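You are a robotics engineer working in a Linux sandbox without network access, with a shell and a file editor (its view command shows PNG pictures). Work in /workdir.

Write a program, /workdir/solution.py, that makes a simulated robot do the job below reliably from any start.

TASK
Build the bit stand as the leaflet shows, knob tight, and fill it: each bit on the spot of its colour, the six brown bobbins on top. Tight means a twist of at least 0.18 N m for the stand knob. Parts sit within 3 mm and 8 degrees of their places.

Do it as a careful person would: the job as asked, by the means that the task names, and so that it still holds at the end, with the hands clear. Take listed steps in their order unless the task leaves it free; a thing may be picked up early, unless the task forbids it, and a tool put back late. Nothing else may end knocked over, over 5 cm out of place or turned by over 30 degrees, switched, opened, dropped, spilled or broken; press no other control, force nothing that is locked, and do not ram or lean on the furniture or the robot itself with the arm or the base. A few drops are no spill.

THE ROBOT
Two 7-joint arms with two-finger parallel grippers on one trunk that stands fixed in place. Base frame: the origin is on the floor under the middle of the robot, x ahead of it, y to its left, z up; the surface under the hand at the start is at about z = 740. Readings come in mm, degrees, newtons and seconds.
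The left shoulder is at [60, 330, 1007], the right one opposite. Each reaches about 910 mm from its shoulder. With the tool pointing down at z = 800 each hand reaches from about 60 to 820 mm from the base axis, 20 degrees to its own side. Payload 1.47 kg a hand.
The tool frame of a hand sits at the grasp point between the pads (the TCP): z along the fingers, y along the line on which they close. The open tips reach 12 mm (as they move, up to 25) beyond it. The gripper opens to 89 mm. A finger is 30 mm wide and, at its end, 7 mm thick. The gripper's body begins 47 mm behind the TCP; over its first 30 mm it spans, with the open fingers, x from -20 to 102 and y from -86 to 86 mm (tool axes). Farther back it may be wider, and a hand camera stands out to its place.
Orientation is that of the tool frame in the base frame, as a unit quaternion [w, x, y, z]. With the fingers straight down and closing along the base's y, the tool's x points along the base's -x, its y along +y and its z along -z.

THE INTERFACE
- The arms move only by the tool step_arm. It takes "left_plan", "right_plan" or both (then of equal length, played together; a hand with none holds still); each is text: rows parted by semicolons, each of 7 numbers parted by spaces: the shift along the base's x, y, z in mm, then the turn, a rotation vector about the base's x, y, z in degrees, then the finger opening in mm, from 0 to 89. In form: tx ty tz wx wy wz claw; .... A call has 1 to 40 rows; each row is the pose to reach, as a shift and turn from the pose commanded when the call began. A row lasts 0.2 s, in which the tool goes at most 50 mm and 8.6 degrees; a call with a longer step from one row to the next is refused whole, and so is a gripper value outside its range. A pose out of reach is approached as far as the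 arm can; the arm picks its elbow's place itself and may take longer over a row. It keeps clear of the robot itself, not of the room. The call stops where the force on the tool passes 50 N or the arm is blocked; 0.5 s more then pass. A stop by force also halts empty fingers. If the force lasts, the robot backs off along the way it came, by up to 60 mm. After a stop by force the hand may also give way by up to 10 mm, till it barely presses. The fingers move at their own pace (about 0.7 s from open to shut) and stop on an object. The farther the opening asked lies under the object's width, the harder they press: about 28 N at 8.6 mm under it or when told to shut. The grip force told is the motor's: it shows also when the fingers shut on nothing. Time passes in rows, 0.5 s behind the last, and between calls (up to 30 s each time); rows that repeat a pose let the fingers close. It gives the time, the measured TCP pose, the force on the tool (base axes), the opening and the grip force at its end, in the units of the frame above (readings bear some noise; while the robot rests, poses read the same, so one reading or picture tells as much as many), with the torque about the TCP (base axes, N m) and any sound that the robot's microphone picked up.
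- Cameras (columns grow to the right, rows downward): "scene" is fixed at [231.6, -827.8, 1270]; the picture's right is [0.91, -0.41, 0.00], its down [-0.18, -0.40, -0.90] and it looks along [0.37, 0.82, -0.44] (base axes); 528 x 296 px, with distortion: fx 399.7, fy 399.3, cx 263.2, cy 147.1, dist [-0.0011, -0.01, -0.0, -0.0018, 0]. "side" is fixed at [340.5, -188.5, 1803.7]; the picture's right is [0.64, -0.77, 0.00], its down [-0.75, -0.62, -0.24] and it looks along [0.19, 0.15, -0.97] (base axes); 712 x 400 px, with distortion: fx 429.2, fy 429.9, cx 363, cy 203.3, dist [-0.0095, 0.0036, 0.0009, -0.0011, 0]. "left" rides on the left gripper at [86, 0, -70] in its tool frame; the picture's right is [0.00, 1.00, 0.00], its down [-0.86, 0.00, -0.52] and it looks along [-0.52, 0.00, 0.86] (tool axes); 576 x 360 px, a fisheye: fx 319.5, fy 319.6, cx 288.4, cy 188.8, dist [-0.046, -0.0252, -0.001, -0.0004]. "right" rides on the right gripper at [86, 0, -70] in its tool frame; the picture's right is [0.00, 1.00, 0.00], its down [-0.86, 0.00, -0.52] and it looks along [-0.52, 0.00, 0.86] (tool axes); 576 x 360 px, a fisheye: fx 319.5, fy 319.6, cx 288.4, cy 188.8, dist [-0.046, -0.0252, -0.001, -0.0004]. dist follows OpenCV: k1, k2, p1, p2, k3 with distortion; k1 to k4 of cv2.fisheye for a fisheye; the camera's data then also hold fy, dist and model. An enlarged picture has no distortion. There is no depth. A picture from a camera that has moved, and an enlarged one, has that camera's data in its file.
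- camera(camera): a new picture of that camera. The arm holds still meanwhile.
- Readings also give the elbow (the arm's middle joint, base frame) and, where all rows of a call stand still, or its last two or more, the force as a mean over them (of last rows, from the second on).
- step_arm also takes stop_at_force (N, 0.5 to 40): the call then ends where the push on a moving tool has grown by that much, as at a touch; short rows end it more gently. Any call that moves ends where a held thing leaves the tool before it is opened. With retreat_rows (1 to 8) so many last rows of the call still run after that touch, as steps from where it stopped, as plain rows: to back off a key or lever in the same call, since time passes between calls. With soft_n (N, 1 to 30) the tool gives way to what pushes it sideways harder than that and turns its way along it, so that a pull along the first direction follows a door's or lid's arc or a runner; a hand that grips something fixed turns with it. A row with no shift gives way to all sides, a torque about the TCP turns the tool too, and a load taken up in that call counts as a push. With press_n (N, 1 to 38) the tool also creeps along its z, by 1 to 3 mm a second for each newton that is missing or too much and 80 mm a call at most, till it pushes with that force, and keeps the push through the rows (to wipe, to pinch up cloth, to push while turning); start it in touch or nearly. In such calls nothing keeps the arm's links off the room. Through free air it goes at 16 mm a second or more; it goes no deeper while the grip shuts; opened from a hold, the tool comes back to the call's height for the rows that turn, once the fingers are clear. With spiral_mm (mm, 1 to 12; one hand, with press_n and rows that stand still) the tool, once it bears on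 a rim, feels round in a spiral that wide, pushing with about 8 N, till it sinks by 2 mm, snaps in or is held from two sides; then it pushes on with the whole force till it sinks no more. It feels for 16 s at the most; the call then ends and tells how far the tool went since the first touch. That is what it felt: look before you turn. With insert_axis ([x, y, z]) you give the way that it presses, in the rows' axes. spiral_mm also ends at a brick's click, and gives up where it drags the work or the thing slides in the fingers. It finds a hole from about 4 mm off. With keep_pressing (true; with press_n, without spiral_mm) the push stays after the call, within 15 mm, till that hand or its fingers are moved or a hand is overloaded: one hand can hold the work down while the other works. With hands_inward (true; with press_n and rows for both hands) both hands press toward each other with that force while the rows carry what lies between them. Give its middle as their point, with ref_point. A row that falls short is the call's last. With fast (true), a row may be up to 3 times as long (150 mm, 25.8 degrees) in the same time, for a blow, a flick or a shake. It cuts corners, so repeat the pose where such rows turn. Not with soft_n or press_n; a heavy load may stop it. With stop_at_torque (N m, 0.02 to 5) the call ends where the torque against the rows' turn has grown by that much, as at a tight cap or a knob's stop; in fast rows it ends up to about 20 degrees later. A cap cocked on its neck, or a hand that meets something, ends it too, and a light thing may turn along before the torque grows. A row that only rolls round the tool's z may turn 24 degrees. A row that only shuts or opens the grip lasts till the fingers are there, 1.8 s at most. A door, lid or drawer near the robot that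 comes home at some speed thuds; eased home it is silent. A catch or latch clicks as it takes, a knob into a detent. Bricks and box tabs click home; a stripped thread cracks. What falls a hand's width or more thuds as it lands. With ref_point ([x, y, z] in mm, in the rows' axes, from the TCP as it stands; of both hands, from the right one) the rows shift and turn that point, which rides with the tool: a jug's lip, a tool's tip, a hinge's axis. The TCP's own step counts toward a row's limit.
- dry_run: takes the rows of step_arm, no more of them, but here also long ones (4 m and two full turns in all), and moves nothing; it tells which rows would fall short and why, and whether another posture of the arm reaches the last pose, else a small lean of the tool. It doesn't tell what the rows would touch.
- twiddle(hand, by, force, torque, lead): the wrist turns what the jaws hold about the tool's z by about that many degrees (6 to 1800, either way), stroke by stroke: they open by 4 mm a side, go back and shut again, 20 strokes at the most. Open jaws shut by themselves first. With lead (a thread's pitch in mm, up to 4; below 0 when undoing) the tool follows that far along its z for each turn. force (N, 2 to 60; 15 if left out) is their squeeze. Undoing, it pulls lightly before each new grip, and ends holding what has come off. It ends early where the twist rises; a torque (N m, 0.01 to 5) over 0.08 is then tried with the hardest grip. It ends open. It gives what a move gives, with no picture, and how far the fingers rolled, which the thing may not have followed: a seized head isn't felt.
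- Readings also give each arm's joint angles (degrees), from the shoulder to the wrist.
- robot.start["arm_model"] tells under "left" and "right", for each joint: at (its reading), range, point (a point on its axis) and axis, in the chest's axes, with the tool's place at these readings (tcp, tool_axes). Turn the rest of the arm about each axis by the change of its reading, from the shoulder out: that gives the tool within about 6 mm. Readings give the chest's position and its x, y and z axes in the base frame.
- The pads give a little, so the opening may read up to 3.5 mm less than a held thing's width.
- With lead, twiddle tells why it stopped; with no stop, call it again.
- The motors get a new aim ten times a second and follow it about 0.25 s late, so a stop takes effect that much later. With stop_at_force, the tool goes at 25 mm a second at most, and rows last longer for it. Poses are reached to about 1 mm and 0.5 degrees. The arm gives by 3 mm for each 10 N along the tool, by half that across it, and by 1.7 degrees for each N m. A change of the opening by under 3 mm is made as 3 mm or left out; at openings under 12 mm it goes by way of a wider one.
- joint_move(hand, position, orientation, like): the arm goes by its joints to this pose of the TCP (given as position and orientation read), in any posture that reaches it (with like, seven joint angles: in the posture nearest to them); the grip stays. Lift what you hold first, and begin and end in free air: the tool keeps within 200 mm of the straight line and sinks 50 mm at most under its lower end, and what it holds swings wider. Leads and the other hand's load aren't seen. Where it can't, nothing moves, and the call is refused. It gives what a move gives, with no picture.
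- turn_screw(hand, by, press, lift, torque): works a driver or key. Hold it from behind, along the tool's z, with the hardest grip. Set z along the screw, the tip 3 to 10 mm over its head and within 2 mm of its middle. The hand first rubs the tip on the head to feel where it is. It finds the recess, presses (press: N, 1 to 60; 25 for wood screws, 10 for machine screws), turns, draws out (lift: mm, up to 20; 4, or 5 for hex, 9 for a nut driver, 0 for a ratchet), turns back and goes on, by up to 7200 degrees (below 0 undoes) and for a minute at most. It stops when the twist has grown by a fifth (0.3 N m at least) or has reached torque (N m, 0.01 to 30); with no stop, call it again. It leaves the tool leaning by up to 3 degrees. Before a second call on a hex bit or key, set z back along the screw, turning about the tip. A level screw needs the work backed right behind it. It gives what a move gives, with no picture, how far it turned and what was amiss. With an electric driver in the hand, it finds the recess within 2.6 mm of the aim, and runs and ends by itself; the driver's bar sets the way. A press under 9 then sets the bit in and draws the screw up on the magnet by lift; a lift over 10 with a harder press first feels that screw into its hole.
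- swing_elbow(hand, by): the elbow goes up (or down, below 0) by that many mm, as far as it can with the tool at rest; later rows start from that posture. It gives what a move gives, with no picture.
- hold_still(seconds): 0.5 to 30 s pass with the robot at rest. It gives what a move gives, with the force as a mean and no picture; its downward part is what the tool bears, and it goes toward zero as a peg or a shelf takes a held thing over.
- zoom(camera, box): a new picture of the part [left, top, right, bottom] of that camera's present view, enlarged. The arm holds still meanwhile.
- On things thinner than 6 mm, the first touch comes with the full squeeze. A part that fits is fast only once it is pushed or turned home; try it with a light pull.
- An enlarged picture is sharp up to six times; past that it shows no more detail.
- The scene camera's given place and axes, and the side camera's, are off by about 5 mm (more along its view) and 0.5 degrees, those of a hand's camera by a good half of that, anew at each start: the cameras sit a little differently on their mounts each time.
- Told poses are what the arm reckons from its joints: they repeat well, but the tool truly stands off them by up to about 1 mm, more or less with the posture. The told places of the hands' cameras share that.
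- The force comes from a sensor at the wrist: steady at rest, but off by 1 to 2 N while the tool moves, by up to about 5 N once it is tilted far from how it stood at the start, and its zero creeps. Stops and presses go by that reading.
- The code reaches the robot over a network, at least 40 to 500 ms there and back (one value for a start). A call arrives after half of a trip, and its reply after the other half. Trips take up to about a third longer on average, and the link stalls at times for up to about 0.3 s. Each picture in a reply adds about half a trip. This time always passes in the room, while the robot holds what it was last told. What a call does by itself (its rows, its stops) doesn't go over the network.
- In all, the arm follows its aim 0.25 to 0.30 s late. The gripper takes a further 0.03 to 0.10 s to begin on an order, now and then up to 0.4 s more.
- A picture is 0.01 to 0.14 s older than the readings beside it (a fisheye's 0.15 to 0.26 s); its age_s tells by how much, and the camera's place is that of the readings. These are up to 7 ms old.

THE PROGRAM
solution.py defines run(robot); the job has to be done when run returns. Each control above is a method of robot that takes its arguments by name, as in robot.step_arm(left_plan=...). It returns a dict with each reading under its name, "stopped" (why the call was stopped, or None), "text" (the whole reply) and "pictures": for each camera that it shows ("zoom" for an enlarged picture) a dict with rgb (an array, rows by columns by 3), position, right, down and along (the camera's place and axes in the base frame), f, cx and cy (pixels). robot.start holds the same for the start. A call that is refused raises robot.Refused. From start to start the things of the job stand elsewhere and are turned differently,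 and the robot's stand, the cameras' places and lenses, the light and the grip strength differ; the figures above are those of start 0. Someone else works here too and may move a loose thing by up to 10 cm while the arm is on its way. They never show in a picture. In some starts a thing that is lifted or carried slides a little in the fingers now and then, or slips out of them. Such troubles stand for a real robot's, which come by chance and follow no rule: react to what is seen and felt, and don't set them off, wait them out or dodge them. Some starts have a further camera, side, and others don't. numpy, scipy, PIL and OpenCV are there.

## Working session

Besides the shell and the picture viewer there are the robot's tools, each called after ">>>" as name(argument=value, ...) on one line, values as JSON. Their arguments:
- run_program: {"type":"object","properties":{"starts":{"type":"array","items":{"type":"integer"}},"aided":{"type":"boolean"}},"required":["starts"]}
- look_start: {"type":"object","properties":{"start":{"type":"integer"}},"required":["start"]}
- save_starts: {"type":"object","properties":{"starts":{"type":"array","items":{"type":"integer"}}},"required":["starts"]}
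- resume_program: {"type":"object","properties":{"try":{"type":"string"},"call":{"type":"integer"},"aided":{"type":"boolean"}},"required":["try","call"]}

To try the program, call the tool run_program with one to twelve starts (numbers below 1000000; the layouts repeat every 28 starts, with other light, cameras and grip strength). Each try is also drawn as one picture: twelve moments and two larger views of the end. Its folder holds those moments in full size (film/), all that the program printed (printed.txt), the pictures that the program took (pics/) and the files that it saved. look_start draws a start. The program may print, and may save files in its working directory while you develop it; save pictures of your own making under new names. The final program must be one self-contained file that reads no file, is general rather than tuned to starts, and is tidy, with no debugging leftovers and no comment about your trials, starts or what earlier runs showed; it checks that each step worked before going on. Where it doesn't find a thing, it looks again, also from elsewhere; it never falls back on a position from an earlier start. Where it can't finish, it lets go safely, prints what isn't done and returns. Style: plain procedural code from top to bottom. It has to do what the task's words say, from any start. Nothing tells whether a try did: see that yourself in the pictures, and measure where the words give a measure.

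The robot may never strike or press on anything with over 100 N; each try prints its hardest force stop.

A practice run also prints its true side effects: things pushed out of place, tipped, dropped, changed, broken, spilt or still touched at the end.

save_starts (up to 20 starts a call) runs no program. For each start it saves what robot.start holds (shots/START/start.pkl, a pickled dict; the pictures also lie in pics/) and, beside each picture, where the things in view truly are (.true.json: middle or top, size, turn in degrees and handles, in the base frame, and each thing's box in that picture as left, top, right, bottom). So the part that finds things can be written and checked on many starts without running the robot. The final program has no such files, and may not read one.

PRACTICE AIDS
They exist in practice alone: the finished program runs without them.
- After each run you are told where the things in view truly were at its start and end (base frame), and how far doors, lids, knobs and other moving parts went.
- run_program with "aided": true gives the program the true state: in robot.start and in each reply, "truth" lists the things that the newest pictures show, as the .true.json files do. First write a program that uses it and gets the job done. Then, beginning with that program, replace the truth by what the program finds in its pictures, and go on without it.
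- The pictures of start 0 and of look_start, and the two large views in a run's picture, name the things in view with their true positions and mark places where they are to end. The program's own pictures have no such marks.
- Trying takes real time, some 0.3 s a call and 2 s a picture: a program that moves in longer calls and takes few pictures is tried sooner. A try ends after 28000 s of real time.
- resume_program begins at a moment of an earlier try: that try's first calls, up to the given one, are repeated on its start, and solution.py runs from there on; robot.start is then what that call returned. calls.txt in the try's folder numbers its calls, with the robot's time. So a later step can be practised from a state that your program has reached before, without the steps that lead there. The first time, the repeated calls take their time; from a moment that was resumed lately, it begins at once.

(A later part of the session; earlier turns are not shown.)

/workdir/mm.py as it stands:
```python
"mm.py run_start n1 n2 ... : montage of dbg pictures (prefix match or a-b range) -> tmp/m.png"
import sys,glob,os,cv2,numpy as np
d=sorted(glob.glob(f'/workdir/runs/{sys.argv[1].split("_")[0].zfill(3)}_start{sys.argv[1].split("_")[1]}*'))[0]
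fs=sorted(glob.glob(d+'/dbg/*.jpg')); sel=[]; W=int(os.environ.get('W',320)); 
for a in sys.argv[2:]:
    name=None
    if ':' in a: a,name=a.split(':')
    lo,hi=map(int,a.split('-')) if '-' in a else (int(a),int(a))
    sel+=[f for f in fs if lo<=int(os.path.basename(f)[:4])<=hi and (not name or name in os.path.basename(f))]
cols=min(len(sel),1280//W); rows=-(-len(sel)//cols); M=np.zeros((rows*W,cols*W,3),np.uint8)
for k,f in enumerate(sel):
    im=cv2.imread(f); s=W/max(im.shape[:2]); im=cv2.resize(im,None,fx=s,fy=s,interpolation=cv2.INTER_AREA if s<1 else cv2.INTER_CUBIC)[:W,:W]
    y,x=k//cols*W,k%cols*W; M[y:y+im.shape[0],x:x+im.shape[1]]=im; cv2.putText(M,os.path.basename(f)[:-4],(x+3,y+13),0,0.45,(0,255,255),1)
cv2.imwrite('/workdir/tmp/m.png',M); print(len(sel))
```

>>> run_program(starts=[14,15,16,17,18,19,20,21,22,23])

```text
start 14: the program ran to its end; ended at 105 s after 67 calls; force stops 0; side effects: none; picture: runs/026_start14/film.png
truly, at the start (base frame, mm): bit stand base middle [620.0, -40.0, 809.0], turned -90.0 degrees; barrel stone middle [745.0, 143.0, 757.0], turned -108.0 degrees; bullet stone middle [783.0, 108.0, 746.0], turned -164.0 degrees; ball stone middle [635.0, 334.0, 753.0], turned 45.0 degrees; cup stone middle [763.0, -19.0, 754.0], turned -151.0 degrees; saucer stone middle [756.0, 41.0, 760.0], turned -130.0 degrees; felt cone middle [702.0, 332.0, 756.0], turned -57.0 degrees; rubber point middle [662.0, 119.0, 759.0], turned -91.0 degrees; bristle wheel middle [691.0, 268.0, 759.0], turned -166.0 degrees; flap wheel middle [683.0, 224.0, 758.0], turned 76.0 degrees; buffing wheel middle [620.0, 80.0, 764.0], turned -120.0 degrees; turned spacer middle [491.0, -304.0, 764.0], turned -49.0 degrees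; upper tier middle [555.0, -210.0, 778.0], turned -90.0 degrees; sanding bobbin middle [685.0, -251.0, 759.0], turned -92.0 degrees; sanding bobbin middle [759.0, -88.0, 755.0], turned -180.0 degrees; sanding bobbin middle [738.0, -324.0, 755.0], turned 22.0 degrees
truly, at the end (base frame, mm): bit stand base middle [620.0, -40.0, 809.0], turned -90.0 degrees; barrel stone middle [745.0, 143.0, 757.0], turned -108.0 degrees; bullet stone middle [783.0, 108.0, 746.0], turned -164.0 degrees; ball stone middle [635.0, 334.0, 753.0], turned 45.0 degrees; cup stone middle [763.0, -19.0, 754.0], turned -151.0 degrees; saucer stone middle [756.0, 41.0, 760.0], turned -130.0 degrees; felt cone middle [702.0, 332.0, 756.0], turned -57.0 degrees; rubber point middle [662.0, 119.0, 759.0], turned -91.0 degrees; bristle wheel middle [691.0, 268.0, 759.0], turned -166.0 degrees; flap wheel middle [683.0, 224.0, 758.0], turned 76.0 degrees; buffing wheel middle [620.0, 80.0, 764.0], turned -120.0 degrees; turned spacer middle [491.0, -304.0, 764.0], turned -49.0 degrees; upper tier middle [555.0, -210.0, 778.0], turned -90.0 degrees; sanding bobbin middle [685.0, -251.0, 759.0], turned -92.0 degrees; sanding bobbin middle [759.0, -88.0, 755.0], turned -180.0 degrees; sanding bobbin middle [738.0, -324.0, 755.0], turned 22.0 degrees

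start 15: the program ran to its end; ended at 104 s after 67 calls; force stops 0; side effects: none; picture: runs/026_start15/film.png
truly, at the start (base frame, mm): bit stand base middle [599.0, -41.0, 809.0], turned -163.0 degrees; barrel stone middle [537.0, 175.0, 757.0], turned -6.0 degrees; bullet stone middle [748.0, -3.0, 755.0], turned -50.0 degrees; ball stone middle [685.0, 302.0, 754.0], turned 122.0 degrees; cup stone middle [731.0, 97.0, 754.0], turned -54.0 degrees; saucer stone middle [676.0, 159.0, 760.0], turned 165.0 degrees; felt cone middle [601.0, 298.0, 756.0], turned 60.0 degrees; rubber point middle [557.0, 109.0, 755.0], turned 153.0 degrees; bristle wheel middle [565.0, 261.0, 759.0], turned -125.0 degrees; flap wheel middle [709.0, 259.0, 758.0], turned 130.0 degrees; buffing wheel middle [734.0, 141.0, 760.0], turned -19.0 degrees; turned spacer middle [470.0, -314.0, 764.0], turned -90.0 degrees; upper tier middle [555.0, -210.0, 778.0], turned -90.0 degrees; sanding bobbin middle [756.0, -200.0, 755.0], turned -2.0 degrees; sanding bobbin middle [654.0, -207.0, 759.0], turned 157.0 degrees; sanding bobbin middle [607.0, -278.0, 755.0], turned -4.0 degrees
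truly, at the end (base frame, mm): bit stand base middle [599.0, -41.0, 809.0], turned -163.0 degrees; barrel stone middle [537.0, 175.0, 757.0], turned -6.0 degrees; bullet stone middle [748.0, -3.0, 755.0], turned -50.0 degrees; ball stone middle [685.0, 302.0, 754.0], turned 122.0 degrees; cup stone middle [731.0, 97.0, 754.0], turned -54.0 degrees; saucer stone middle [676.0, 159.0, 760.0], turned 165.0 degrees; felt cone middle [601.0, 298.0, 756.0], turned 60.0 degrees; rubber point middle [557.0, 109.0, 755.0], turned 153.0 degrees; bristle wheel middle [565.0, 261.0, 759.0], turned -125.0 degrees; flap wheel middle [709.0, 259.0, 758.0], turned 130.0 degrees; buffing wheel middle [734.0, 141.0, 760.0], turned -19.0 degrees; turned spacer middle [470.0, -314.0, 764.0], turned -90.0 degrees; upper tier middle [555.0, -210.0, 778.0], turned -90.0 degrees; sanding bobbin middle [756.0, -200.0, 755.0], turned -2.0 degrees; sanding bobbin middle [654.0, -207.0, 759.0], turned 157.0 degrees; sanding bobbin middle [607.0, -278.0, 755.0], turned -4.0 degrees

start 16: the program ran to its end; ended at 661 s after 323 calls; force stops 0; side effects: none; picture: runs/026_start16/film.png
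truly, at the start (base frame, mm): bit stand base middle [620.0, -40.0, 809.0], turned -90.0 degrees; barrel stone middle [735.0, 116.0, 757.0], turned 140.0 degrees; bullet stone middle [730.0, 35.0, 755.0], turned 39.0 degrees; ball stone middle [679.0, 218.0, 754.0], turned 139.0 degrees; cup stone middle [569.0, -168.0, 754.0], turned 91.0 degrees; saucer stone middle [666.0, 163.0, 760.0], turned 136.0 degrees; felt cone middle [734.0, 297.0, 756.0], turned 166.0 degrees; rubber point middle [685.0, 86.0, 755.0], turned -52.0 degrees; bristle wheel middle [636.0, 347.0, 761.0], turned -86.0 degrees; flap wheel middle [754.0, 207.0, 758.0], turned 133.0 degrees; buffing wheel middle [733.0, 160.0, 760.0], turned 95.0 degrees; turned spacer middle [548.0, -269.0, 764.0], turned 28.0 degrees; upper tier middle [454.0, -70.0, 776.0], turned -72.0 degrees; sanding bobbin middle [743.0, -144.0, 755.0], turned -44.0 degrees; sanding bobbin middle [592.0, -217.0, 755.0], turned -115.0 degrees; sanding bobbin middle [601.0, -270.0, 755.0], turned 41.0 degrees
truly, at the end (base frame, mm): bit stand base middle [620.0, -40.0, 809.0], turned -90.0 degrees; barrel stone middle [735.0, 116.0, 757.0], turned 140.0 degrees; bullet stone middle [730.0, 35.0, 755.0], turned 39.0 degrees; ball stone middle [679.0, 218.0, 754.0], turned 139.0 degrees; cup stone middle [569.0, -168.0, 754.0], turned 91.0 degrees; saucer stone middle [666.0, 163.0, 760.0], turned 136.0 degrees; felt cone middle [734.0, 297.0, 756.0], turned 166.0 degrees; rubber point middle [685.0, 86.0, 755.0], turned -52.0 degrees; bristle wheel middle [636.0, 347.0, 761.0], turned -86.0 degrees; flap wheel middle [754.0, 207.0, 758.0], turned 133.0 degrees; buffing wheel middle [733.0, 160.0, 760.0], turned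 95.0 degrees; turned spacer middle [620.0, -40.0, 785.0], turned 123.0 degrees; upper tier middle [516.0, 543.0, 811.0], turned 24.0 degrees; sanding bobbin middle [743.0, -144.0, 755.0], turned -44.0 degrees; sanding bobbin middle [592.0, -217.0, 755.0], turned -115.0 degrees; sanding bobbin middle [601.0, -270.0, 755.0], turned 41.0 degrees

start 17: the program ran to its end; ended at 100 s after 67 calls; force stops 0; side effects: none; picture: runs/026_start17/film.png
truly, at the start (base frame, mm): bit stand base middle [620.0, -40.0, 809.0], turned -90.0 degrees; barrel stone middle [747.0, -14.0, 757.0], turned 29.0 degrees; bullet stone middle [556.0, 105.0, 755.0], turned -58.0 degrees; ball stone middle [579.0, 230.0, 757.0], turned 155.0 degrees; cup stone middle [638.0, 142.0, 758.0], turned -162.0 degrees; saucer stone middle [756.0, 160.0, 760.0], turned -162.0 degrees; felt cone middle [683.0, 186.0, 756.0], turned 60.0 degrees; rubber point middle [747.0, 73.0, 755.0], turned -33.0 degrees; bristle wheel middle [662.0, 296.0, 763.0], turned -15.0 degrees; flap wheel middle [746.0, 248.0, 758.0], turned -40.0 degrees; buffing wheel middle [689.0, 82.0, 760.0], turned 110.0 degrees; turned spacer middle [478.0, -232.0, 764.0], turned 40.0 degrees; upper tier middle [451.0, -59.0, 776.0], turned 21.0 degrees; sanding bobbin middle [730.0, 107.0, 755.0], turned 168.0 degrees; sanding bobbin middle [635.0, -151.0, 755.0], turned -39.0 degrees; sanding bobbin middle [683.0, -445.0, 746.0], turned -89.0 degrees
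truly, at the end (base frame, mm): bit stand base middle [620.0, -40.0, 809.0], turned -90.0 degrees; barrel stone middle [747.0, -14.0, 757.0], turned 29.0 degrees; bullet stone middle [556.0, 105.0, 755.0], turned -58.0 degrees; ball stone middle [579.0, 230.0, 757.0], turned 155.0 degrees; cup stone middle [638.0, 142.0, 758.0], turned -162.0 degrees; saucer stone middle [756.0, 160.0, 760.0], turned -162.0 degrees; felt cone middle [683.0, 186.0, 756.0], turned 60.0 degrees; rubber point middle [747.0, 73.0, 755.0], turned -33.0 degrees; bristle wheel middle [662.0, 296.0, 763.0], turned -15.0 degrees; flap wheel middle [746.0, 248.0, 758.0], turned -40.0 degrees; buffing wheel middle [689.0, 82.0, 760.0], turned 110.0 degrees; turned spacer middle [478.0, -232.0, 764.0], turned 40.0 degrees; upper tier middle [451.0, -59.0, 776.0], turned 21.0 degrees; sanding bobbin middle [730.0, 107.0, 755.0], turned 168.0 degrees; sanding bobbin middle [635.0, -151.0, 755.0], turned -39.0 degrees; sanding bobbin middle [683.0, -445.0, 746.0], turned -89.0 degrees

start 18: the program ran to its end; ended at 97 s after 67 calls; force stops 0; side effects: none; picture: runs/026_start18/film.png
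truly, at the start (base frame, mm): bit stand base middle [620.0, -40.0, 809.0], turned -90.0 degrees; barrel stone middle [758.0, 105.0, 757.0], turned 87.0 degrees; bullet stone middle [720.0, 122.0, 755.0], turned -35.0 degrees; ball stone middle [661.0, 231.0, 756.0], turned 89.0 degrees; cup stone middle [696.0, 184.0, 754.0], turned -169.0 degrees; saucer stone middle [736.0, 180.0, 760.0], turned -131.0 degrees; felt cone middle [657.0, 328.0, 756.0], turned 146.0 degrees; rubber point middle [592.0, 138.0, 776.0], turned -90.0 degrees; bristle wheel middle [566.0, 317.0, 759.0], turned -58.0 degrees; flap wheel middle [720.0, 334.0, 758.0], turned 106.0 degrees; buffing wheel middle [659.0, 140.0, 764.0], turned -26.0 degrees; turned spacer middle [560.0, -310.0, 764.0], turned -90.0 degrees; upper tier middle [499.0, -211.0, 778.0], turned -104.0 degrees; sanding bobbin middle [743.0, -261.0, 755.0], turned -40.0 degrees; sanding bobbin middle [756.0, -46.0, 755.0], turned 144.0 degrees; sanding bobbin middle [691.0, -330.0, 755.0], turned -17.0 degrees
truly, at the end (base frame, mm): bit stand base middle [620.0, -40.0, 809.0], turned -90.0 degrees; barrel stone middle [758.0, 105.0, 757.0], turned 87.0 degrees; bullet stone middle [720.0, 122.0, 755.0], turned -35.0 degrees; ball stone middle [661.0, 231.0, 756.0], turned 89.0 degrees; cup stone middle [696.0, 184.0, 754.0], turned -169.0 degrees; saucer stone middle [736.0, 180.0, 760.0], turned -131.0 degrees; felt cone middle [657.0, 328.0, 756.0], turned 146.0 degrees; rubber point middle [592.0, 138.0, 776.0], turned -90.0 degrees; bristle wheel middle [566.0, 317.0, 759.0], turned -58.0 degrees; flap wheel middle [720.0, 334.0, 758.0], turned 106.0 degrees; buffing wheel middle [659.0, 140.0, 764.0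], turned -26.0 degrees; turned spacer middle [560.0, -310.0, 764.0], turned -90.0 degrees; upper tier middle [499.0, -211.0, 778.0], turned -104.0 degrees; sanding bobbin middle [743.0, -261.0, 755.0], turned -40.0 degrees; sanding bobbin middle [756.0, -46.0, 755.0], turned 144.0 degrees; sanding bobbin middle [691.0, -330.0, 755.0], turned -17.0 degrees

start 19: the program ran to its end; ended at 101 s after 67 calls; force stops 0; side effects: none; picture: runs/026_start19/film.png
truly, at the start (base frame, mm): bit stand base middle [620.0, 60.0, 809.0], turned -90.0 degrees; barrel stone middle [689.0, 276.0, 757.0], turned -55.0 degrees; bullet stone middle [617.0, 275.0, 759.0], turned 51.0 degrees; ball stone middle [740.0, 343.0, 754.0], turned 48.0 degrees; cup stone middle [763.0, 45.0, 754.0], turned -130.0 degrees; saucer stone middle [729.0, 226.0, 760.0], turned -92.0 degrees; felt cone middle [703.0, 412.0, 756.0], turned -106.0 degrees; rubber point middle [730.0, 266.0, 755.0], turned -38.0 degrees; bristle wheel middle [567.0, 378.0, 759.0], turned 173.0 degrees; flap wheel middle [650.0, 432.0, 758.0], turned -59.0 degrees; buffing wheel middle [752.0, -13.0, 760.0], turned 129.0 degrees; turned spacer middle [449.0, -136.0, 759.0], turned -143.0 degrees; upper tier middle [555.0, -110.0, 778.0], turned -90.0 degrees; sanding bobbin middle [759.0, -122.0, 755.0], turned 86.0 degrees; sanding bobbin middle [746.0, 168.0, 755.0], turned 130.0 degrees; sanding bobbin middle [656.0, -295.0, 755.0], turned -95.0 degrees
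truly, at the end (base frame, mm): bit stand base middle [620.0, 60.0, 809.0], turned -90.0 degrees; barrel stone middle [689.0, 276.0, 757.0], turned -55.0 degrees; bullet stone middle [617.0, 275.0, 759.0], turned 51.0 degrees; ball stone middle [740.0, 343.0, 754.0], turned 48.0 degrees; cup stone middle [763.0, 45.0, 754.0], turned -130.0 degrees; saucer stone middle [729.0, 226.0, 760.0], turned -92.0 degrees; felt cone middle [703.0, 412.0, 756.0], turned -106.0 degrees; rubber point middle [730.0, 266.0, 755.0], turned -38.0 degrees; bristle wheel middle [567.0, 378.0, 759.0], turned 173.0 degrees; flap wheel middle [650.0, 432.0, 758.0], turned -59.0 degrees; buffing wheel middle [752.0, -13.0, 760.0], turned 129.0 degrees; turned spacer middle [449.0, -136.0, 759.0], turned -143.0 degrees; upper tier middle [555.0, -110.0, 778.0], turned -90.0 degrees; sanding bobbin middle [759.0, -122.0, 755.0], turned 86.0 degrees; sanding bobbin middle [746.0, 168.0, 755.0], turned 130.0 degrees; sanding bobbin middle [656.0, -295.0, 755.0], turned -95.0 degrees

start 20: the program ran to its end; ended at 98 s after 67 calls; force stops 0; side effects: none; picture: runs/026_start20/film.png
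truly, at the start (base frame, mm): bit stand base middle [620.0, -40.0, 809.0], turned -90.0 degrees; barrel stone middle [718.0, 87.0, 757.0], turned 35.0 degrees; bullet stone middle [726.0, 169.0, 755.0], turned -123.0 degrees; ball stone middle [687.0, 297.0, 754.0], turned 148.0 degrees; cup stone middle [740.0, -134.0, 754.0], turned -88.0 degrees; saucer stone middle [586.0, 107.0, 764.0], turned 89.0 degrees; felt cone middle [697.0, 340.0, 756.0], turned 50.0 degrees; rubber point middle [741.0, 9.0, 755.0], turned -47.0 degrees; bristle wheel middle [625.0, 328.0, 759.0], turned -30.0 degrees; flap wheel middle [728.0, 266.0, 758.0], turned -97.0 degrees; buffing wheel middle [702.0, 134.0, 760.0], turned -159.0 degrees; turned spacer middle [545.0, -297.0, 764.0], turned -138.0 degrees; upper tier middle [458.0, -116.0, 777.0], turned 0.0 degrees; sanding bobbin middle [623.0, -155.0, 755.0], turned 167.0 degrees; sanding bobbin middle [760.0, -181.0, 755.0], turned 120.0 degrees; sanding bobbin middle [738.0, -286.0, 755.0], turned -103.0 degrees
truly, at the end (base frame, mm): bit stand base middle [620.0, -40.0, 809.0], turned -90.0 degrees; barrel stone middle [718.0, 87.0, 757.0], turned 35.0 degrees; bullet stone middle [726.0, 169.0, 755.0], turned -123.0 degrees; ball stone middle [687.0, 297.0, 754.0], turned 148.0 degrees; cup stone middle [740.0, -134.0, 754.0], turned -88.0 degrees; saucer stone middle [586.0, 107.0, 764.0], turned 89.0 degrees; felt cone middle [697.0, 340.0, 756.0], turned 50.0 degrees; rubber point middle [741.0, 9.0, 755.0], turned -47.0 degrees; bristle wheel middle [625.0, 328.0, 759.0], turned -30.0 degrees; flap wheel middle [728.0, 266.0, 758.0], turned -97.0 degrees; buffing wheel middle [702.0, 134.0, 760.0], turned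 -159.0 degrees; turned spacer middle [545.0, -297.0, 764.0], turned -138.0 degrees; upper tier middle [458.0, -116.0, 777.0], turned 0.0 degrees; sanding bobbin middle [623.0, -155.0, 755.0], turned 167.0 degrees; sanding bobbin middle [760.0, -181.0, 755.0], turned 120.0 degrees; sanding bobbin middle [738.0, -286.0, 755.0], turned -103.0 degrees

start 21: the program ran to its end; ended at 439 s after 240 calls; force stops 0; side effects: none; picture: runs/026_start21/film.png
truly, at the start (base frame, mm): bit stand base middle [670.0, -40.0, 809.0], turned -90.0 degrees; barrel stone middle [794.0, 126.0, 757.0], turned -30.0 degrees; bullet stone middle [609.0, 155.0, 755.0], turned -126.0 degrees; ball stone middle [650.0, 280.0, 756.0], turned 178.0 degrees; cup stone middle [680.0, 154.0, 758.0], turned -112.0 degrees; saucer stone middle [747.0, 152.0, 760.0], turned -123.0 degrees; felt cone middle [736.0, 379.0, 747.0], turned -46.0 degrees; rubber point middle [694.0, 87.0, 759.0], turned 62.0 degrees; bristle wheel middle [640.0, 242.0, 763.0], turned 123.0 degrees; flap wheel middle [744.0, 269.0, 758.0], turned 164.0 degrees; buffing wheel middle [807.0, -60.0, 760.0], turned -70.0 degrees; turned spacer middle [586.0, -319.0, 764.0], turned -10.0 degrees; upper tier middle [605.0, -210.0, 778.0], turned -90.0 degrees; sanding bobbin middle [726.0, -240.0, 759.0], turned 16.0 degrees; sanding bobbin middle [814.0, -228.0, 755.0], turned 132.0 degrees; sanding bobbin middle [778.0, -298.0, 755.0], turned -60.0 degrees
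truly, at the end (base frame, mm): bit stand base middle [670.0, -40.0, 809.0], turned -90.0 degrees; barrel stone middle [794.0, 126.0, 757.0], turned -30.0 degrees; bullet stone middle [609.0, 155.0, 755.0], turned -126.0 degrees; ball stone middle [649.0, 280.0, 756.0], turned 180.0 degrees; cup stone middle [680.0, 154.0, 758.0], turned -112.0 degrees; saucer stone middle [747.0, 152.0, 760.0], turned -123.0 degrees; felt cone middle [736.0, 379.0, 747.0], turned -46.0 degrees; rubber point middle [694.0, 87.0, 759.0], turned 62.0 degrees; bristle wheel middle [640.0, 242.0, 763.0], turned 123.0 degrees; flap wheel middle [744.0, 269.0, 758.0], turned 164.0 degrees; buffing wheel middle [807.0, -60.0, 760.0], turned -70.0 degrees; turned spacer middle [670.0, -39.0, 785.0], turned 9.0 degrees; upper tier middle [670.0, -39.0, 829.0], turned 30.0 degrees; sanding bobbin middle [726.0, -240.0, 759.0], turned 16.0 degrees; sanding bobbin middle [814.0, -228.0, 755.0], turned 132.0 degrees; sanding bobbin middle [778.0, -298.0, 755.0], turned -60.0 degrees

start 22: the program ran to its end; ended at 831 s after 432 calls; force stops 0; side effects: none; picture: runs/026_start22/film.png
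truly, at the start (base frame, mm): bit stand base middle [620.0, -40.0, 809.0], turned -90.0 degrees; barrel stone middle [615.0, 170.0, 761.0], turned 1.0 degrees; bullet stone middle [646.0, 172.0, 759.0], turned -99.0 degrees; ball stone middle [628.0, 294.0, 756.0], turned -155.0 degrees; cup stone middle [609.0, -232.0, 754.0], turned 16.0 degrees; saucer stone middle [744.0, 138.0, 760.0], turned -70.0 degrees; felt cone middle [693.0, 299.0, 756.0], turned 61.0 degrees; rubber point middle [752.0, -87.0, 755.0], turned 90.0 degrees; bristle wheel middle [722.0, 191.0, 759.0], turned 93.0 degrees; flap wheel middle [711.0, 223.0, 758.0], turned 60.0 degrees; buffing wheel middle [689.0, 105.0, 760.0], turned 160.0 degrees; turned spacer middle [560.0, -310.0, 764.0], turned -90.0 degrees; upper tier middle [472.0, -209.0, 778.0], turned 80.0 degrees; sanding bobbin middle [739.0, -28.0, 755.0], turned -128.0 degrees; sanding bobbin middle [767.0, 25.0, 755.0], turned -96.0 degrees; sanding bobbin middle [678.0, -270.0, 759.0], turned 179.0 degrees
truly, at the end (base frame, mm): bit stand base middle [620.0, -39.0, 809.0], turned -90.0 degrees; barrel stone middle [615.0, 170.0, 761.0], turned 1.0 degrees; bullet stone middle [646.0, 172.0, 759.0], turned -99.0 degrees; ball stone middle [630.0, 294.0, 756.0], turned -155.0 degrees; cup stone middle [609.0, -231.0, 754.0], turned 16.0 degrees; saucer stone middle [744.0, 138.0, 760.0], turned -70.0 degrees; felt cone middle [693.0, 299.0, 756.0], turned 61.0 degrees; rubber point middle [752.0, -87.0, 755.0], turned 90.0 degrees; bristle wheel middle [722.0, 191.0, 759.0], turned 93.0 degrees; flap wheel middle [711.0, 223.0, 758.0], turned 60.0 degrees; buffing wheel middle [689.0, 105.0, 760.0], turned 160.0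 degrees; turned spacer middle [619.0, -39.0, 785.0], turned 78.0 degrees; upper tier middle [368.0, -228.0, 783.0], turned 124.0 degrees; sanding bobbin middle [739.0, -28.0, 755.0], turned -128.0 degrees; sanding bobbin middle [767.0, 25.0, 755.0], turned -96.0 degrees; sanding bobbin middle [678.0, -270.0, 759.0], turned 179.0 degrees

start 23: the program ran to its end; ended at 538 s after 244 calls; force stops 0; side effects: none; picture: runs/026_start23/film.png
truly, at the start (base frame, mm): bit stand base middle [613.0, 66.0, 809.0], turned -179.0 degrees; barrel stone middle [633.0, 243.0, 761.0], turned 133.0 degrees; bullet stone middle [807.0, 233.0, 755.0], turned -158.0 degrees; ball stone middle [723.0, 398.0, 754.0], turned 123.0 degrees; cup stone middle [696.0, 188.0, 758.0], turned 80.0 degrees; saucer stone middle [800.0, 24.0, 760.0], turned 88.0 degrees; felt cone middle [625.0, 411.0, 756.0], turned -175.0 degrees; rubber point middle [730.0, 228.0, 755.0], turned 94.0 degrees; bristle wheel middle [681.0, 419.0, 759.0], turned 86.0 degrees; flap wheel middle [697.0, 318.0, 774.0], turned 63.0 degrees; buffing wheel middle [795.0, 171.0, 760.0], turned -73.0 degrees; turned spacer middle [610.0, -210.0, 764.0], turned -90.0 degrees; upper tier middle [579.0, -122.0, 778.0], turned 150.0 degrees; sanding bobbin middle [652.0, -65.0, 755.0], turned -1.0 degrees; sanding bobbin middle [805.0, -135.0, 755.0], turned -21.0 degrees; sanding bobbin middle [749.0, -200.0, 755.0], turned 74.0 degrees
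truly, at the end (base frame, mm): bit stand base middle [613.0, 66.0, 809.0], turned -179.0 degrees; barrel stone middle [633.0, 243.0, 761.0], turned 133.0 degrees; bullet stone middle [807.0, 233.0, 755.0], turned -158.0 degrees; ball stone middle [723.0, 398.0, 754.0], turned 123.0 degrees; cup stone middle [696.0, 188.0, 758.0], turned 79.0 degrees; saucer stone middle [800.0, 24.0, 760.0], turned 88.0 degrees; felt cone middle [625.0, 411.0, 756.0], turned -175.0 degrees; rubber point middle [730.0, 228.0, 755.0], turned 94.0 degrees; bristle wheel middle [681.0, 419.0, 759.0], turned 86.0 degrees; flap wheel middle [697.0, 318.0, 774.0], turned 63.0 degrees; buffing wheel middle [795.0, 171.0, 760.0], turned -73.0 degrees; turned spacer middle [613.0, 66.0, 785.0], turned 176.0 degrees; upper tier middle [613.0, 66.0, 829.0], turned -118.0 degrees; sanding bobbin middle [652.0, -65.0, 755.0], turned -1.0 degrees; sanding bobbin middle [806.0, -135.0, 755.0], turned -21.0 degrees; sanding bobbin middle [749.0, -200.0, 755.0], turned 74.0 degrees
```

```bash
cd /workdir; tail -12 runs/026_start14/log.txt | cut -c1-200; for s in 16 21 22 23; do echo "---- $s"; grep -v "^ *#\|^ *fit \|^ *grip\|^ *seat" runs/026_start$s/log.txt | cut -c1-260 | tail -n +3 | head -60; done
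```

```text
         ~~~~~~~~~~~~~~~~~~^^^^^^^
  File "/workdir/main.py", line 2267, in run
    do_jobs()
    ~~~~~~~^^
  File "/workdir/trial.py", line 114, in do_jobs
    part=M.locate(kind); y=W.leaflet.p[1]+OPT['gutter_y'].get(str(start_no()),100)
  File "/workdir/main.py", line 1179, in locate
    if guess and tries < 4 and (world.last_seen is None or length(flat(guess.p - world.last_seen)) < 50):
                                ^^^^^^^^^^^^^^^
AttributeError: 'types.SimpleNamespace' object has no attribute 'last_seen'

END calls 67 real 147 cpu 19
---- 16
   stock 29.3s tier91@452,-70,793/1.0 white88@737,306,757/-0.3 black87@677,80,756/-0.1 red85@766,218,759/-0.0 brown84@581,-211,755/0.0 brown83@770,-258,756/-0.0 pink82@745,127,758/0.2 grey82@677,174,760/-0.0 blue82@688,229,757/0.2 orange81@737,28,756/-0.1 purp
=== spacer call 67 t97 real 168 cpu 22
   stock 8.3s brown78@580,-211,756/-0.0 brown69@611,-281,756/0.0 spacer64@549,-269,764/1.0
   plan_fitting 1.9s <kind=spacer p=[ 549.14 -268.69  764.  ] R=[0. 0. 1.] score=0.64> [[left, right], [right, <kind=spacer p=[-6.   0.  18.5] R=[-0.42  0.   -0.91] lean=25 touch=[0. 0. 0.]>, [ 561.67 -264.14  778.16], z[-0.4  -0.15 -0.9 ]]]
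   stock 1.8s tier73@453,-69,793/1.0
STAGED [393.88 -66.1  800.04] [-0.77 -0.44 -0.47]
=== tier call 133 t243 real 381 cpu 31
   stock 4.6s tier71@559,-48,827/-0.0
   stock 6.6s 
   stock 8.5s green77@589,-168,758/0.2 brown75@736,-71,755/0.0 black57@672,75,757/-0.3
   stock 23.9s black87@677,80,759/0.3 white85@737,306,756/-0.2 red85@766,218,759/-0.0 brown84@581,-211,755/-0.0 pink83@745,127,757/0.0 brown83@771,-257,756/-0.0 grey83@676,174,760/0.1 blue81@689,230,757/0.2 purple81@749,161,760/0.1 brown79@714,-239,759/0.0 ora
   stock 6.8s 
   stock 6.4s 
   stock 12.6s black58@579,-169,755/-0.0
   stock 5.6s tier90@517,543,752/-1.0
   plan_fitting 0.3s <kind=tier p=[516.95 543.13 751.81] R=[ 0.01  0.01 -1.  ] score=0.90> [[right, left], None]
   plan_shifting 0.0s None
   plan_shove 0.2s None
tier: the tier part is hemmed in
=== tier call 221 t430 real 651 cpu 105
   stock 9.3s tier87@517,543,752/-1.0
   plan_fitting 0.3s <kind=tier p=[516.91 543.42 751.79] R=[ 0.01  0.01 -1.  ] score=0.87> [[right, left], None]
   plan_shifting 0.0s None
   plan_shove 0.2s None
tier: the tier part is hemmed in
=== tier call 227 t444 real 671 cpu 112
   stock 6.3s tier87@517,543,752/-1.0
   plan_fitting 0.4s <kind=tier p=[516.93 543.   751.77] R=[ 0.01  0.01 -1.  ] score=0.87> [[right, left], None]
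   plan_shifting 0.0s None
   plan_shove 0.2s None
tier: the tier part is hemmed in
=== tier call 233 t458 real 690 cpu 119
   stock 5.8s tier89@517,543,752/-1.0
   plan_fitting 0.3s <kind=tier p=[516.95 543.08 751.77] R=[ 0.01  0.01 -1.  ] score=0.89> [[right, left], None]
   plan_shifting 0.0s None
   plan_shove 0.2s None
tier: the tier part is hemmed in
=== tier call 239 t472 real 707 cpu 126
   stock 6.0s tier89@517,543,752/-1.0
   plan_fitting 0.3s <kind=tier p=[517.22 543.36 751.87] R=[ 0.02  0.01 -1.  ] score=0.89> [[right, left], None]
   plan_shifting 0.0s None
   plan_shove 0.2s None
tier: the tier part is hemmed in
=== tier call 245 t485 real 723 cpu 133
   stock 6.0s tier88@517,543,752/-1.0
   plan_fitting 0.3s <kind=tier p=[516.95 543.07 751.77] R=[ 0.01  0.01 -1.  ] score=0.88> [[right, left], None]
   plan_shifting 0.0s None
   plan_shove 0.2s None
tier: the tier part is hemmed in
=== tier call 251 t498 real 739 cpu 140
   stock 5.6s tier88@517,543,752/-1.0
   plan_fitting 0.3s <kind=tier p=[516.78 543.12 751.75] R=[ 0.01  0.01 -1.  ] score=0.88> [[right, left], None]
   plan_shifting 0.0s None
   plan_shove 0.2s None
tier: the tier part is hemmed in
=== tier call 257 t512 real 755 cpu 146
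   stock 5.0s tier87@517,543,752/-1.0
   plan_fitting 0.2s <kind=tier p=[517.12 543.08 751.79] R=[ 0.01  0.01 -1.  ] score=0.87> [[right, left], None]
   plan_shifting 0.0s None
   plan_shove 0.2s None
---- 21
   stock 24.9s tier91@605,-209,797/1.0 red85@749,284,761/-0.0 grey83@736,160,762/0.1 orange81@600,160,759/-0.4 green80@664,162,765/0.2 brown80@766,-305,757/0.0 purple79@792,-65,762/0.0 brown78@824,-216,758/0.1 blue78@652,294,765/0.2 brown75@800,-17,758/0.0 pin
=== spacer call 67 t96 real 156 cpu 21
   stock 1.2s spacer65@586,-318,766/1.0
   plan_fitting 0.7s <kind=spacer p=[ 586.32 -318.34  765.82] R=[0. 0. 1.] score=0.65> [[left, right], [right, <kind=spacer p=[-6.   0.  18.5] R=[-0.42  0.   -0.91] lean=25 touch=[0. 0. 0.]>, [ 582.33 -305.67  780.03], z[ 0.13 -0.4  -0.91]]]
   stock 3.5s tier87@605,-209,797/1.0 brown69@677,-250,757/-0.0
STAGED [ 442.19 -206.85  795.53] [-0.45 -0.77 -0.45]
=== tier call 132 t232 real 361 cpu 29
   stock 4.6s 
   stock 20.0s red84@749,284,761/-0.0 grey83@735,160,762/0.0 green81@665,162,768/0.3 orange80@602,161,757/-0.0 brown80@824,-219,758/0.1 purple76@792,-65,762/-0.4 yellow75@655,250,766/-0.0 brown74@765,-305,759/-0.3 pink73@787,113,759/-0.1 brown73@801,-18,757/0.
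   stock 6.7s tier82@487,525,806/0.7
   plan_fitting 0.8s <kind=tier p=[486.97 524.65 806.06] R=[-0.66  0.02  0.75] score=0.82> [[left, right], [left, <kind=tier p=[ 6.  0. 14.] R=[-0.17  0.   -0.98] lean=10 touch=[0. 0. 0.]>, [479.76 525.3  819.46], z[ 0.78  0.   -0.62]]]
tier: the rod cannot be sighted from here
=== tier call 190 t358 real 517 cpu 62
   stock 5.5s tier83@436,231,788/1.0
   plan_fitting 0.6s <kind=tier p=[435.5  230.99 787.95] R=[-0. -0.  1.] score=0.83> [[left, right], [right, <kind=tier p=[-6.  0. 14.] R=[-0.17  0.   -0.98] lean=10 touch=[0. 0. 0.]>, [441.58 225.26 800.69], z[-0.13  0.12 -0.98]]]
Traceback (most recent call last):
  File "/workdir/trial.py", line 138, in run
    try: (MAIN[0] or M.run)(robot)
         ~~~~~~~~~~~~~~~~~~^^^^^^^
  File "/workdir/main.py", line 2267, in run
    do_jobs()
    ~~~~~~~^^
  File "/workdir/trial.py", line 125, in do_jobs
    raise Cut('test over: done=%s'%job.done)
dev.Cut: test over: done=True

END calls 239 real 609 cpu 71
---- 22
   stock 22.4s tier92@472,-208,795/1.0 black85@763,-87,755/0.0 brown84@679,-255,760/-0.0 brown83@727,-19,756/-0.0 red82@724,215,759/0.0 orange82@636,173,760/0.0 brown81@752,26,756/0.0 purple81@695,120,760/0.0 yellow81@738,192,760/-0.0 brown79@753,-348,756/0.1 
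=== spacer call 67 t94 real 155 cpu 21
   stock 2.2s spacer65@560,-309,764/1.0
   plan_fitting 0.7s <kind=spacer p=[ 559.68 -309.27  763.98] R=[ 0. -0.  1.] score=0.65> [[right, left], [right, <kind=spacer p=[-6.   0.  18.5] R=[-0.42  0.   -0.91] lean=25 touch=[0. 0. 0.]>, [ 566.86 -320.42  778.21], z[-0.23  0.36 -0.91]]]
   stock 2.1s tier86@472,-209,795/1.0
STAGED [ 396.44 -210.94  791.76] [-0.7  -0.41 -0.59]
=== tier call 135 t244 real 359 cpu 29
   stock 5.7s tier57@512,-321,743/0.2
   stock 7.3s 
   stock 24.8s black85@763,-86,755/0.1 brown83@679,-255,759/-0.0 brown83@727,-18,756/-0.0 green83@600,-214,759/0.2 red82@724,215,759/-0.0 orange81@636,173,760/-0.0 purple80@695,120,760/0.0 brown80@749,-214,756/-0.0 yellow79@738,192,760/0.0 white77@701,295,756/
   stock 8.4s brown81@727,-19,756/-0.0 black77@763,-87,755/-0.0 brown71@752,26,756/-0.0
   stock 11.4s 
   stock 6.1s 
tier: no loose tier part is in sight
=== tier call 210 t398 real 562 cpu 90
   stock 23.9s black86@762,-88,759/0.3 green85@600,-214,759/0.2 brown83@727,-19,756/0.0 brown83@678,-254,760/0.0 red82@724,216,759/0.0 brown81@753,-349,756/-0.0 brown81@752,26,757/-0.3 yellow80@738,192,760/0.0 white79@701,294,756/0.1 purple78@695,120,760/0.0 b
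   stock 6.8s 
   stock 10.4s 
   stock 4.6s 
tier: no loose tier part is in sight
=== tier call 271 t518 real 701 cpu 134
   stock 15.3s black86@763,-87,755/-0.0 green85@600,-214,759/0.2 brown83@728,-19,756/0.0 red83@724,216,759/0.0 brown83@752,26,756/0.0 brown82@678,-254,760/0.0 orange81@636,173,760/-0.0 yellow80@738,192,760/0.0 white79@701,295,757/-0.3 purple79@695,120,760/0.0 
   stock 6.8s brown76@727,-18,756/-0.0
   stock 10.1s white57@477,-359,765/-1.0
   stock 7.7s 
tier: no loose tier part is in sight
=== tier call 332 t631 real 844 cpu 175
   stock 18.7s black86@763,-87,755/0.0 green85@600,-214,759/0.2 yellow85@738,192,760/0.0 brown85@752,27,756/-0.0 orange84@636,173,760/0.0 brown84@679,-255,760/-0.0 brown83@728,-19,756/-0.0 brown83@753,-348,756/-0.0 red81@724,215,759/-0.0 purple80@695,120,760/0
   stock 7.4s brown75@726,-20,759/0.1
   stock 12.2s 
   stock 6.6s 
tier: no loose tier part is in sight
=== tier call 393 t756 real 1010 cpu 220
   stock 18.9s black86@763,-87,755/-0.1 green83@600,-213,759/-0.3 yellow83@738,191,761/0.3 red83@724,215,759/0.0 brown82@752,27,756/0.0 brown82@753,-348,756/0.0 purple81@695,120,760/0.0 brown80@728,-19,756/0.0 orange79@636,173,760/-0.1 brown79@678,-254,760/-0.
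   stock 6.1s brown80@727,-18,756/-0.0 brown70@752,27,756/-0.0 black67@761,-85,756/0.2
Traceback (most recent call last):
  File "/workdir/trial.py", line 138, in run
    try: (MAIN[0] or M.run)(robot)
         ~~~~~~~~~~~~~~~~~~^^^^^^^
  File "/workdir/main.py", line 2267, in run
    do_jobs()
    ~~~~~~~^^
  File "/workdir/trial.py", line 124, in do_jobs
    M.work_on=w; M.pursue(job); M.work_on=p0
                 ~~~~~~~~^^^^^
  File "/workdir/main.py", line 2235, in pursue
    work_on(job)
    ~~~~~~~^^^^^
  File "/workdir/trial.py", line 123, in w
    return p0(job)
  File "/workdir/trial.py", line 63, in work_on
    try: return w0(job)
                ~~^^^^^
  File "/workdir/main.py", line 2186, in work_on
    part = part or locate(job.kind)
                   ~~~~~~^^^^^^^^^^
  File "/workdir/main.py", line 1194, in locate
    take_stock(overview(places, world.chance.normal(0, scatter, 2)))
               ~~~~~~~~^^^^^^^^^^^^^^^^^^^^^^^^^^^^^^^^^^^^^^^^^^^^
  File "/workdir/main.py", line 1030, in overview
---- 23
   stock 10.4s tier97@579,-122,795/1.0 blue82@736,406,757/0.0 brown82@693,254,760/0.0 red81@695,317,759/-1.0 grey80@816,24,761/0.1 yellow79@699,417,760/0.0 orange79@805,244,759/0.3 black78@743,229,755/-0.0 pink76@646,254,761/0.0 knob74@700,-269,772/1.0 brown73
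=== spacer call 67 t116 real 151 cpu 19
   stock 1.1s brown78@677,-190,756/0.0 spacer63@610,-209,764/1.0
   plan_fitting 0.7s <kind=spacer p=[ 609.81 -209.34  764.33] R=[-0. -0.  1.] score=0.63> [[right, left], [right, <kind=spacer p=[-6.   0.  18.5] R=[-0.42  0.   -0.91] lean=25 touch=[0. 0. 0.]>, [ 601.6  -219.77  778.54], z[ 0.26  0.33 -0.91]]]
   stock 3.0s tier89@579,-121,795/1.0 brown62@651,-79,756/0.1
STAGED [ 431.39 -110.97  801.5 ] [ 0.43 -0.74 -0.52]
=== tier call 134 t276 real 362 cpu 26
   stock 6.7s tier78@429,-98,756/-0.6
   stock 9.3s tier67@429,-99,756/-0.6
   plan_fitting 0.3s <kind=tier p=[428.77 -98.61 756.05] R=[-0.5   0.62 -0.6 ] score=0.67> [[left, right], None]
   plan_shifting 0.6s [left, <kind=tier p=[ -0.   -34.35  46.3 ] R=[ 0. -1.  0.] touch=[-17.15 -29.7  -34.35]>, [449.7  -86.43 808.37], z[-0.08 -0.73 -0.68]]
   plan_fitting 0.3s <kind=tier p=[431.21 -93.41 756.06] R=[-0.51  0.63 -0.59] score=0.67> [[left, right], None]
   plan_shifting 0.7s [left, <kind=tier p=[ -0.   -34.35  46.3 ] R=[ 0. -1.  0.] touch=[-17.15 -29.7  -34.35]>, [449.83 -82.87 809.59], z[-0.03 -0.69 -0.72]]
=== tier call 177 t390 real 477 cpu 43
   stock 4.8s tier85@441,-25,706/-1.0
   plan_fitting 0.3s <kind=tier p=[441.22 -24.85 706.  ] R=[ 0. -0. -1.] score=0.85> [[left, right], None]
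   plan_shifting 0.0s None
BUG Traceback (most recent call last):
  File "/workdir/trial.py", line 63, in work_on
    try: return w0(job)
                ~~^^^^^
  File "/workdir/main.py", line 2193, in work_on
    return make_room(part)
  File "/workdir/main.py", line 2165, in make_room
    stroke = plan_shove(part)
  File "/workdir/trial.py", line 37, in g
    t=time.time(); r=f(*a,**k);
                     ~^^^^^^^^
  File "/workdir/main.py", line 1555, in plan_shove
    for gain, way, distance in ways_out(part, others):
                               ~~~~~~~~^^^^^^^^^^^^^^
  File "/workdir/main.py", line 1532, in ways_out
    passable = np.cumprod((gaps.min(1) > min(gaps[0].min(), 1) - 3.5) & level)
                           ~~~~~~~~^^^
    return umr_minimum(a, axis, None, out, keepdims, initial, where)
ValueError: zero-size array to reduction operation minimum which has no identity

tier: zero-size array to reduction operation minimum which has no identity
=== tier call 185 t408 real 497 cpu 49
   stock 6.4s tier83@441,-25,705/-1.0
   plan_fitting 0.4s <kind=tier p=[441.2  -24.7  705.32] R=[-0. -0. -1.] score=0.83> [[left, right], None]
   plan_shifting 0.0s None
BUG Traceback (most recent call last):
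  File "/workdir/trial.py", line 63, in work_on
    try: return w0(job)
                ~~^^^^^
  File "/workdir/main.py", line 2193, in work_on
    return make_room(part)
  File "/workdir/main.py", line 2165, in make_room
    stroke = plan_shove(part)
  File "/workdir/trial.py", line 37, in g
    t=time.time(); r=f(*a,**k);
                     ~^^^^^^^^
  File "/workdir/main.py", line 1555, in plan_shove
    for gain, way, distance in ways_out(part, others):
                               ~~~~~~~~^^^^^^^^^^^^^^
  File "/workdir/main.py", line 1532, in ways_out
    passable = np.cumprod((gaps.min(1) > min(gaps[0].min(), 1) - 3.5) & level)
                           ~~~~~~~~^^^
```

```bash
cd /workdir; ls runs/026_start22/dbg | sed -n 28,70p | tr '\n' ' '; W=320 python mm.py 26_22 135-209
```

```text
0105_look_at.jpg 0110_peer.jpg 0114_peer.jpg 0121_look_at.jpg 0127_look_at.jpg 0139_peer.jpg 0142_peer.jpg 0145_peer.jpg 0148_peer.jpg 0151_peer.jpg 0154_peer.jpg 0157_peer.jpg 0160_peer.jpg 0165_peer.jpg 0168_peer.jpg 0171_peer.jpg 0174_peer.jpg 0178_peer.jpg 0181_peer.jpg 0184_peer.jpg 0187_peer.jpg 0190_peer.jpg 0193_peer.jpg 0197_peer.jpg 0200_peer.jpg 0203_peer.jpg 0207_peer.jpg 0210_peer.jpg 0213_peer.jpg 0216_peer.jpg 0219_peer.jpg 0222_peer.jpg 0226_peer.jpg 0229_peer.jpg 0232_peer.jpg 0235_peer.jpg 0238_peer.jpg 0241_peer.jpg 0245_peer.jpg 0248_peer.jpg 0251_peer.jpg 0254_peer.jpg 0258_peer.jpg 22
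```

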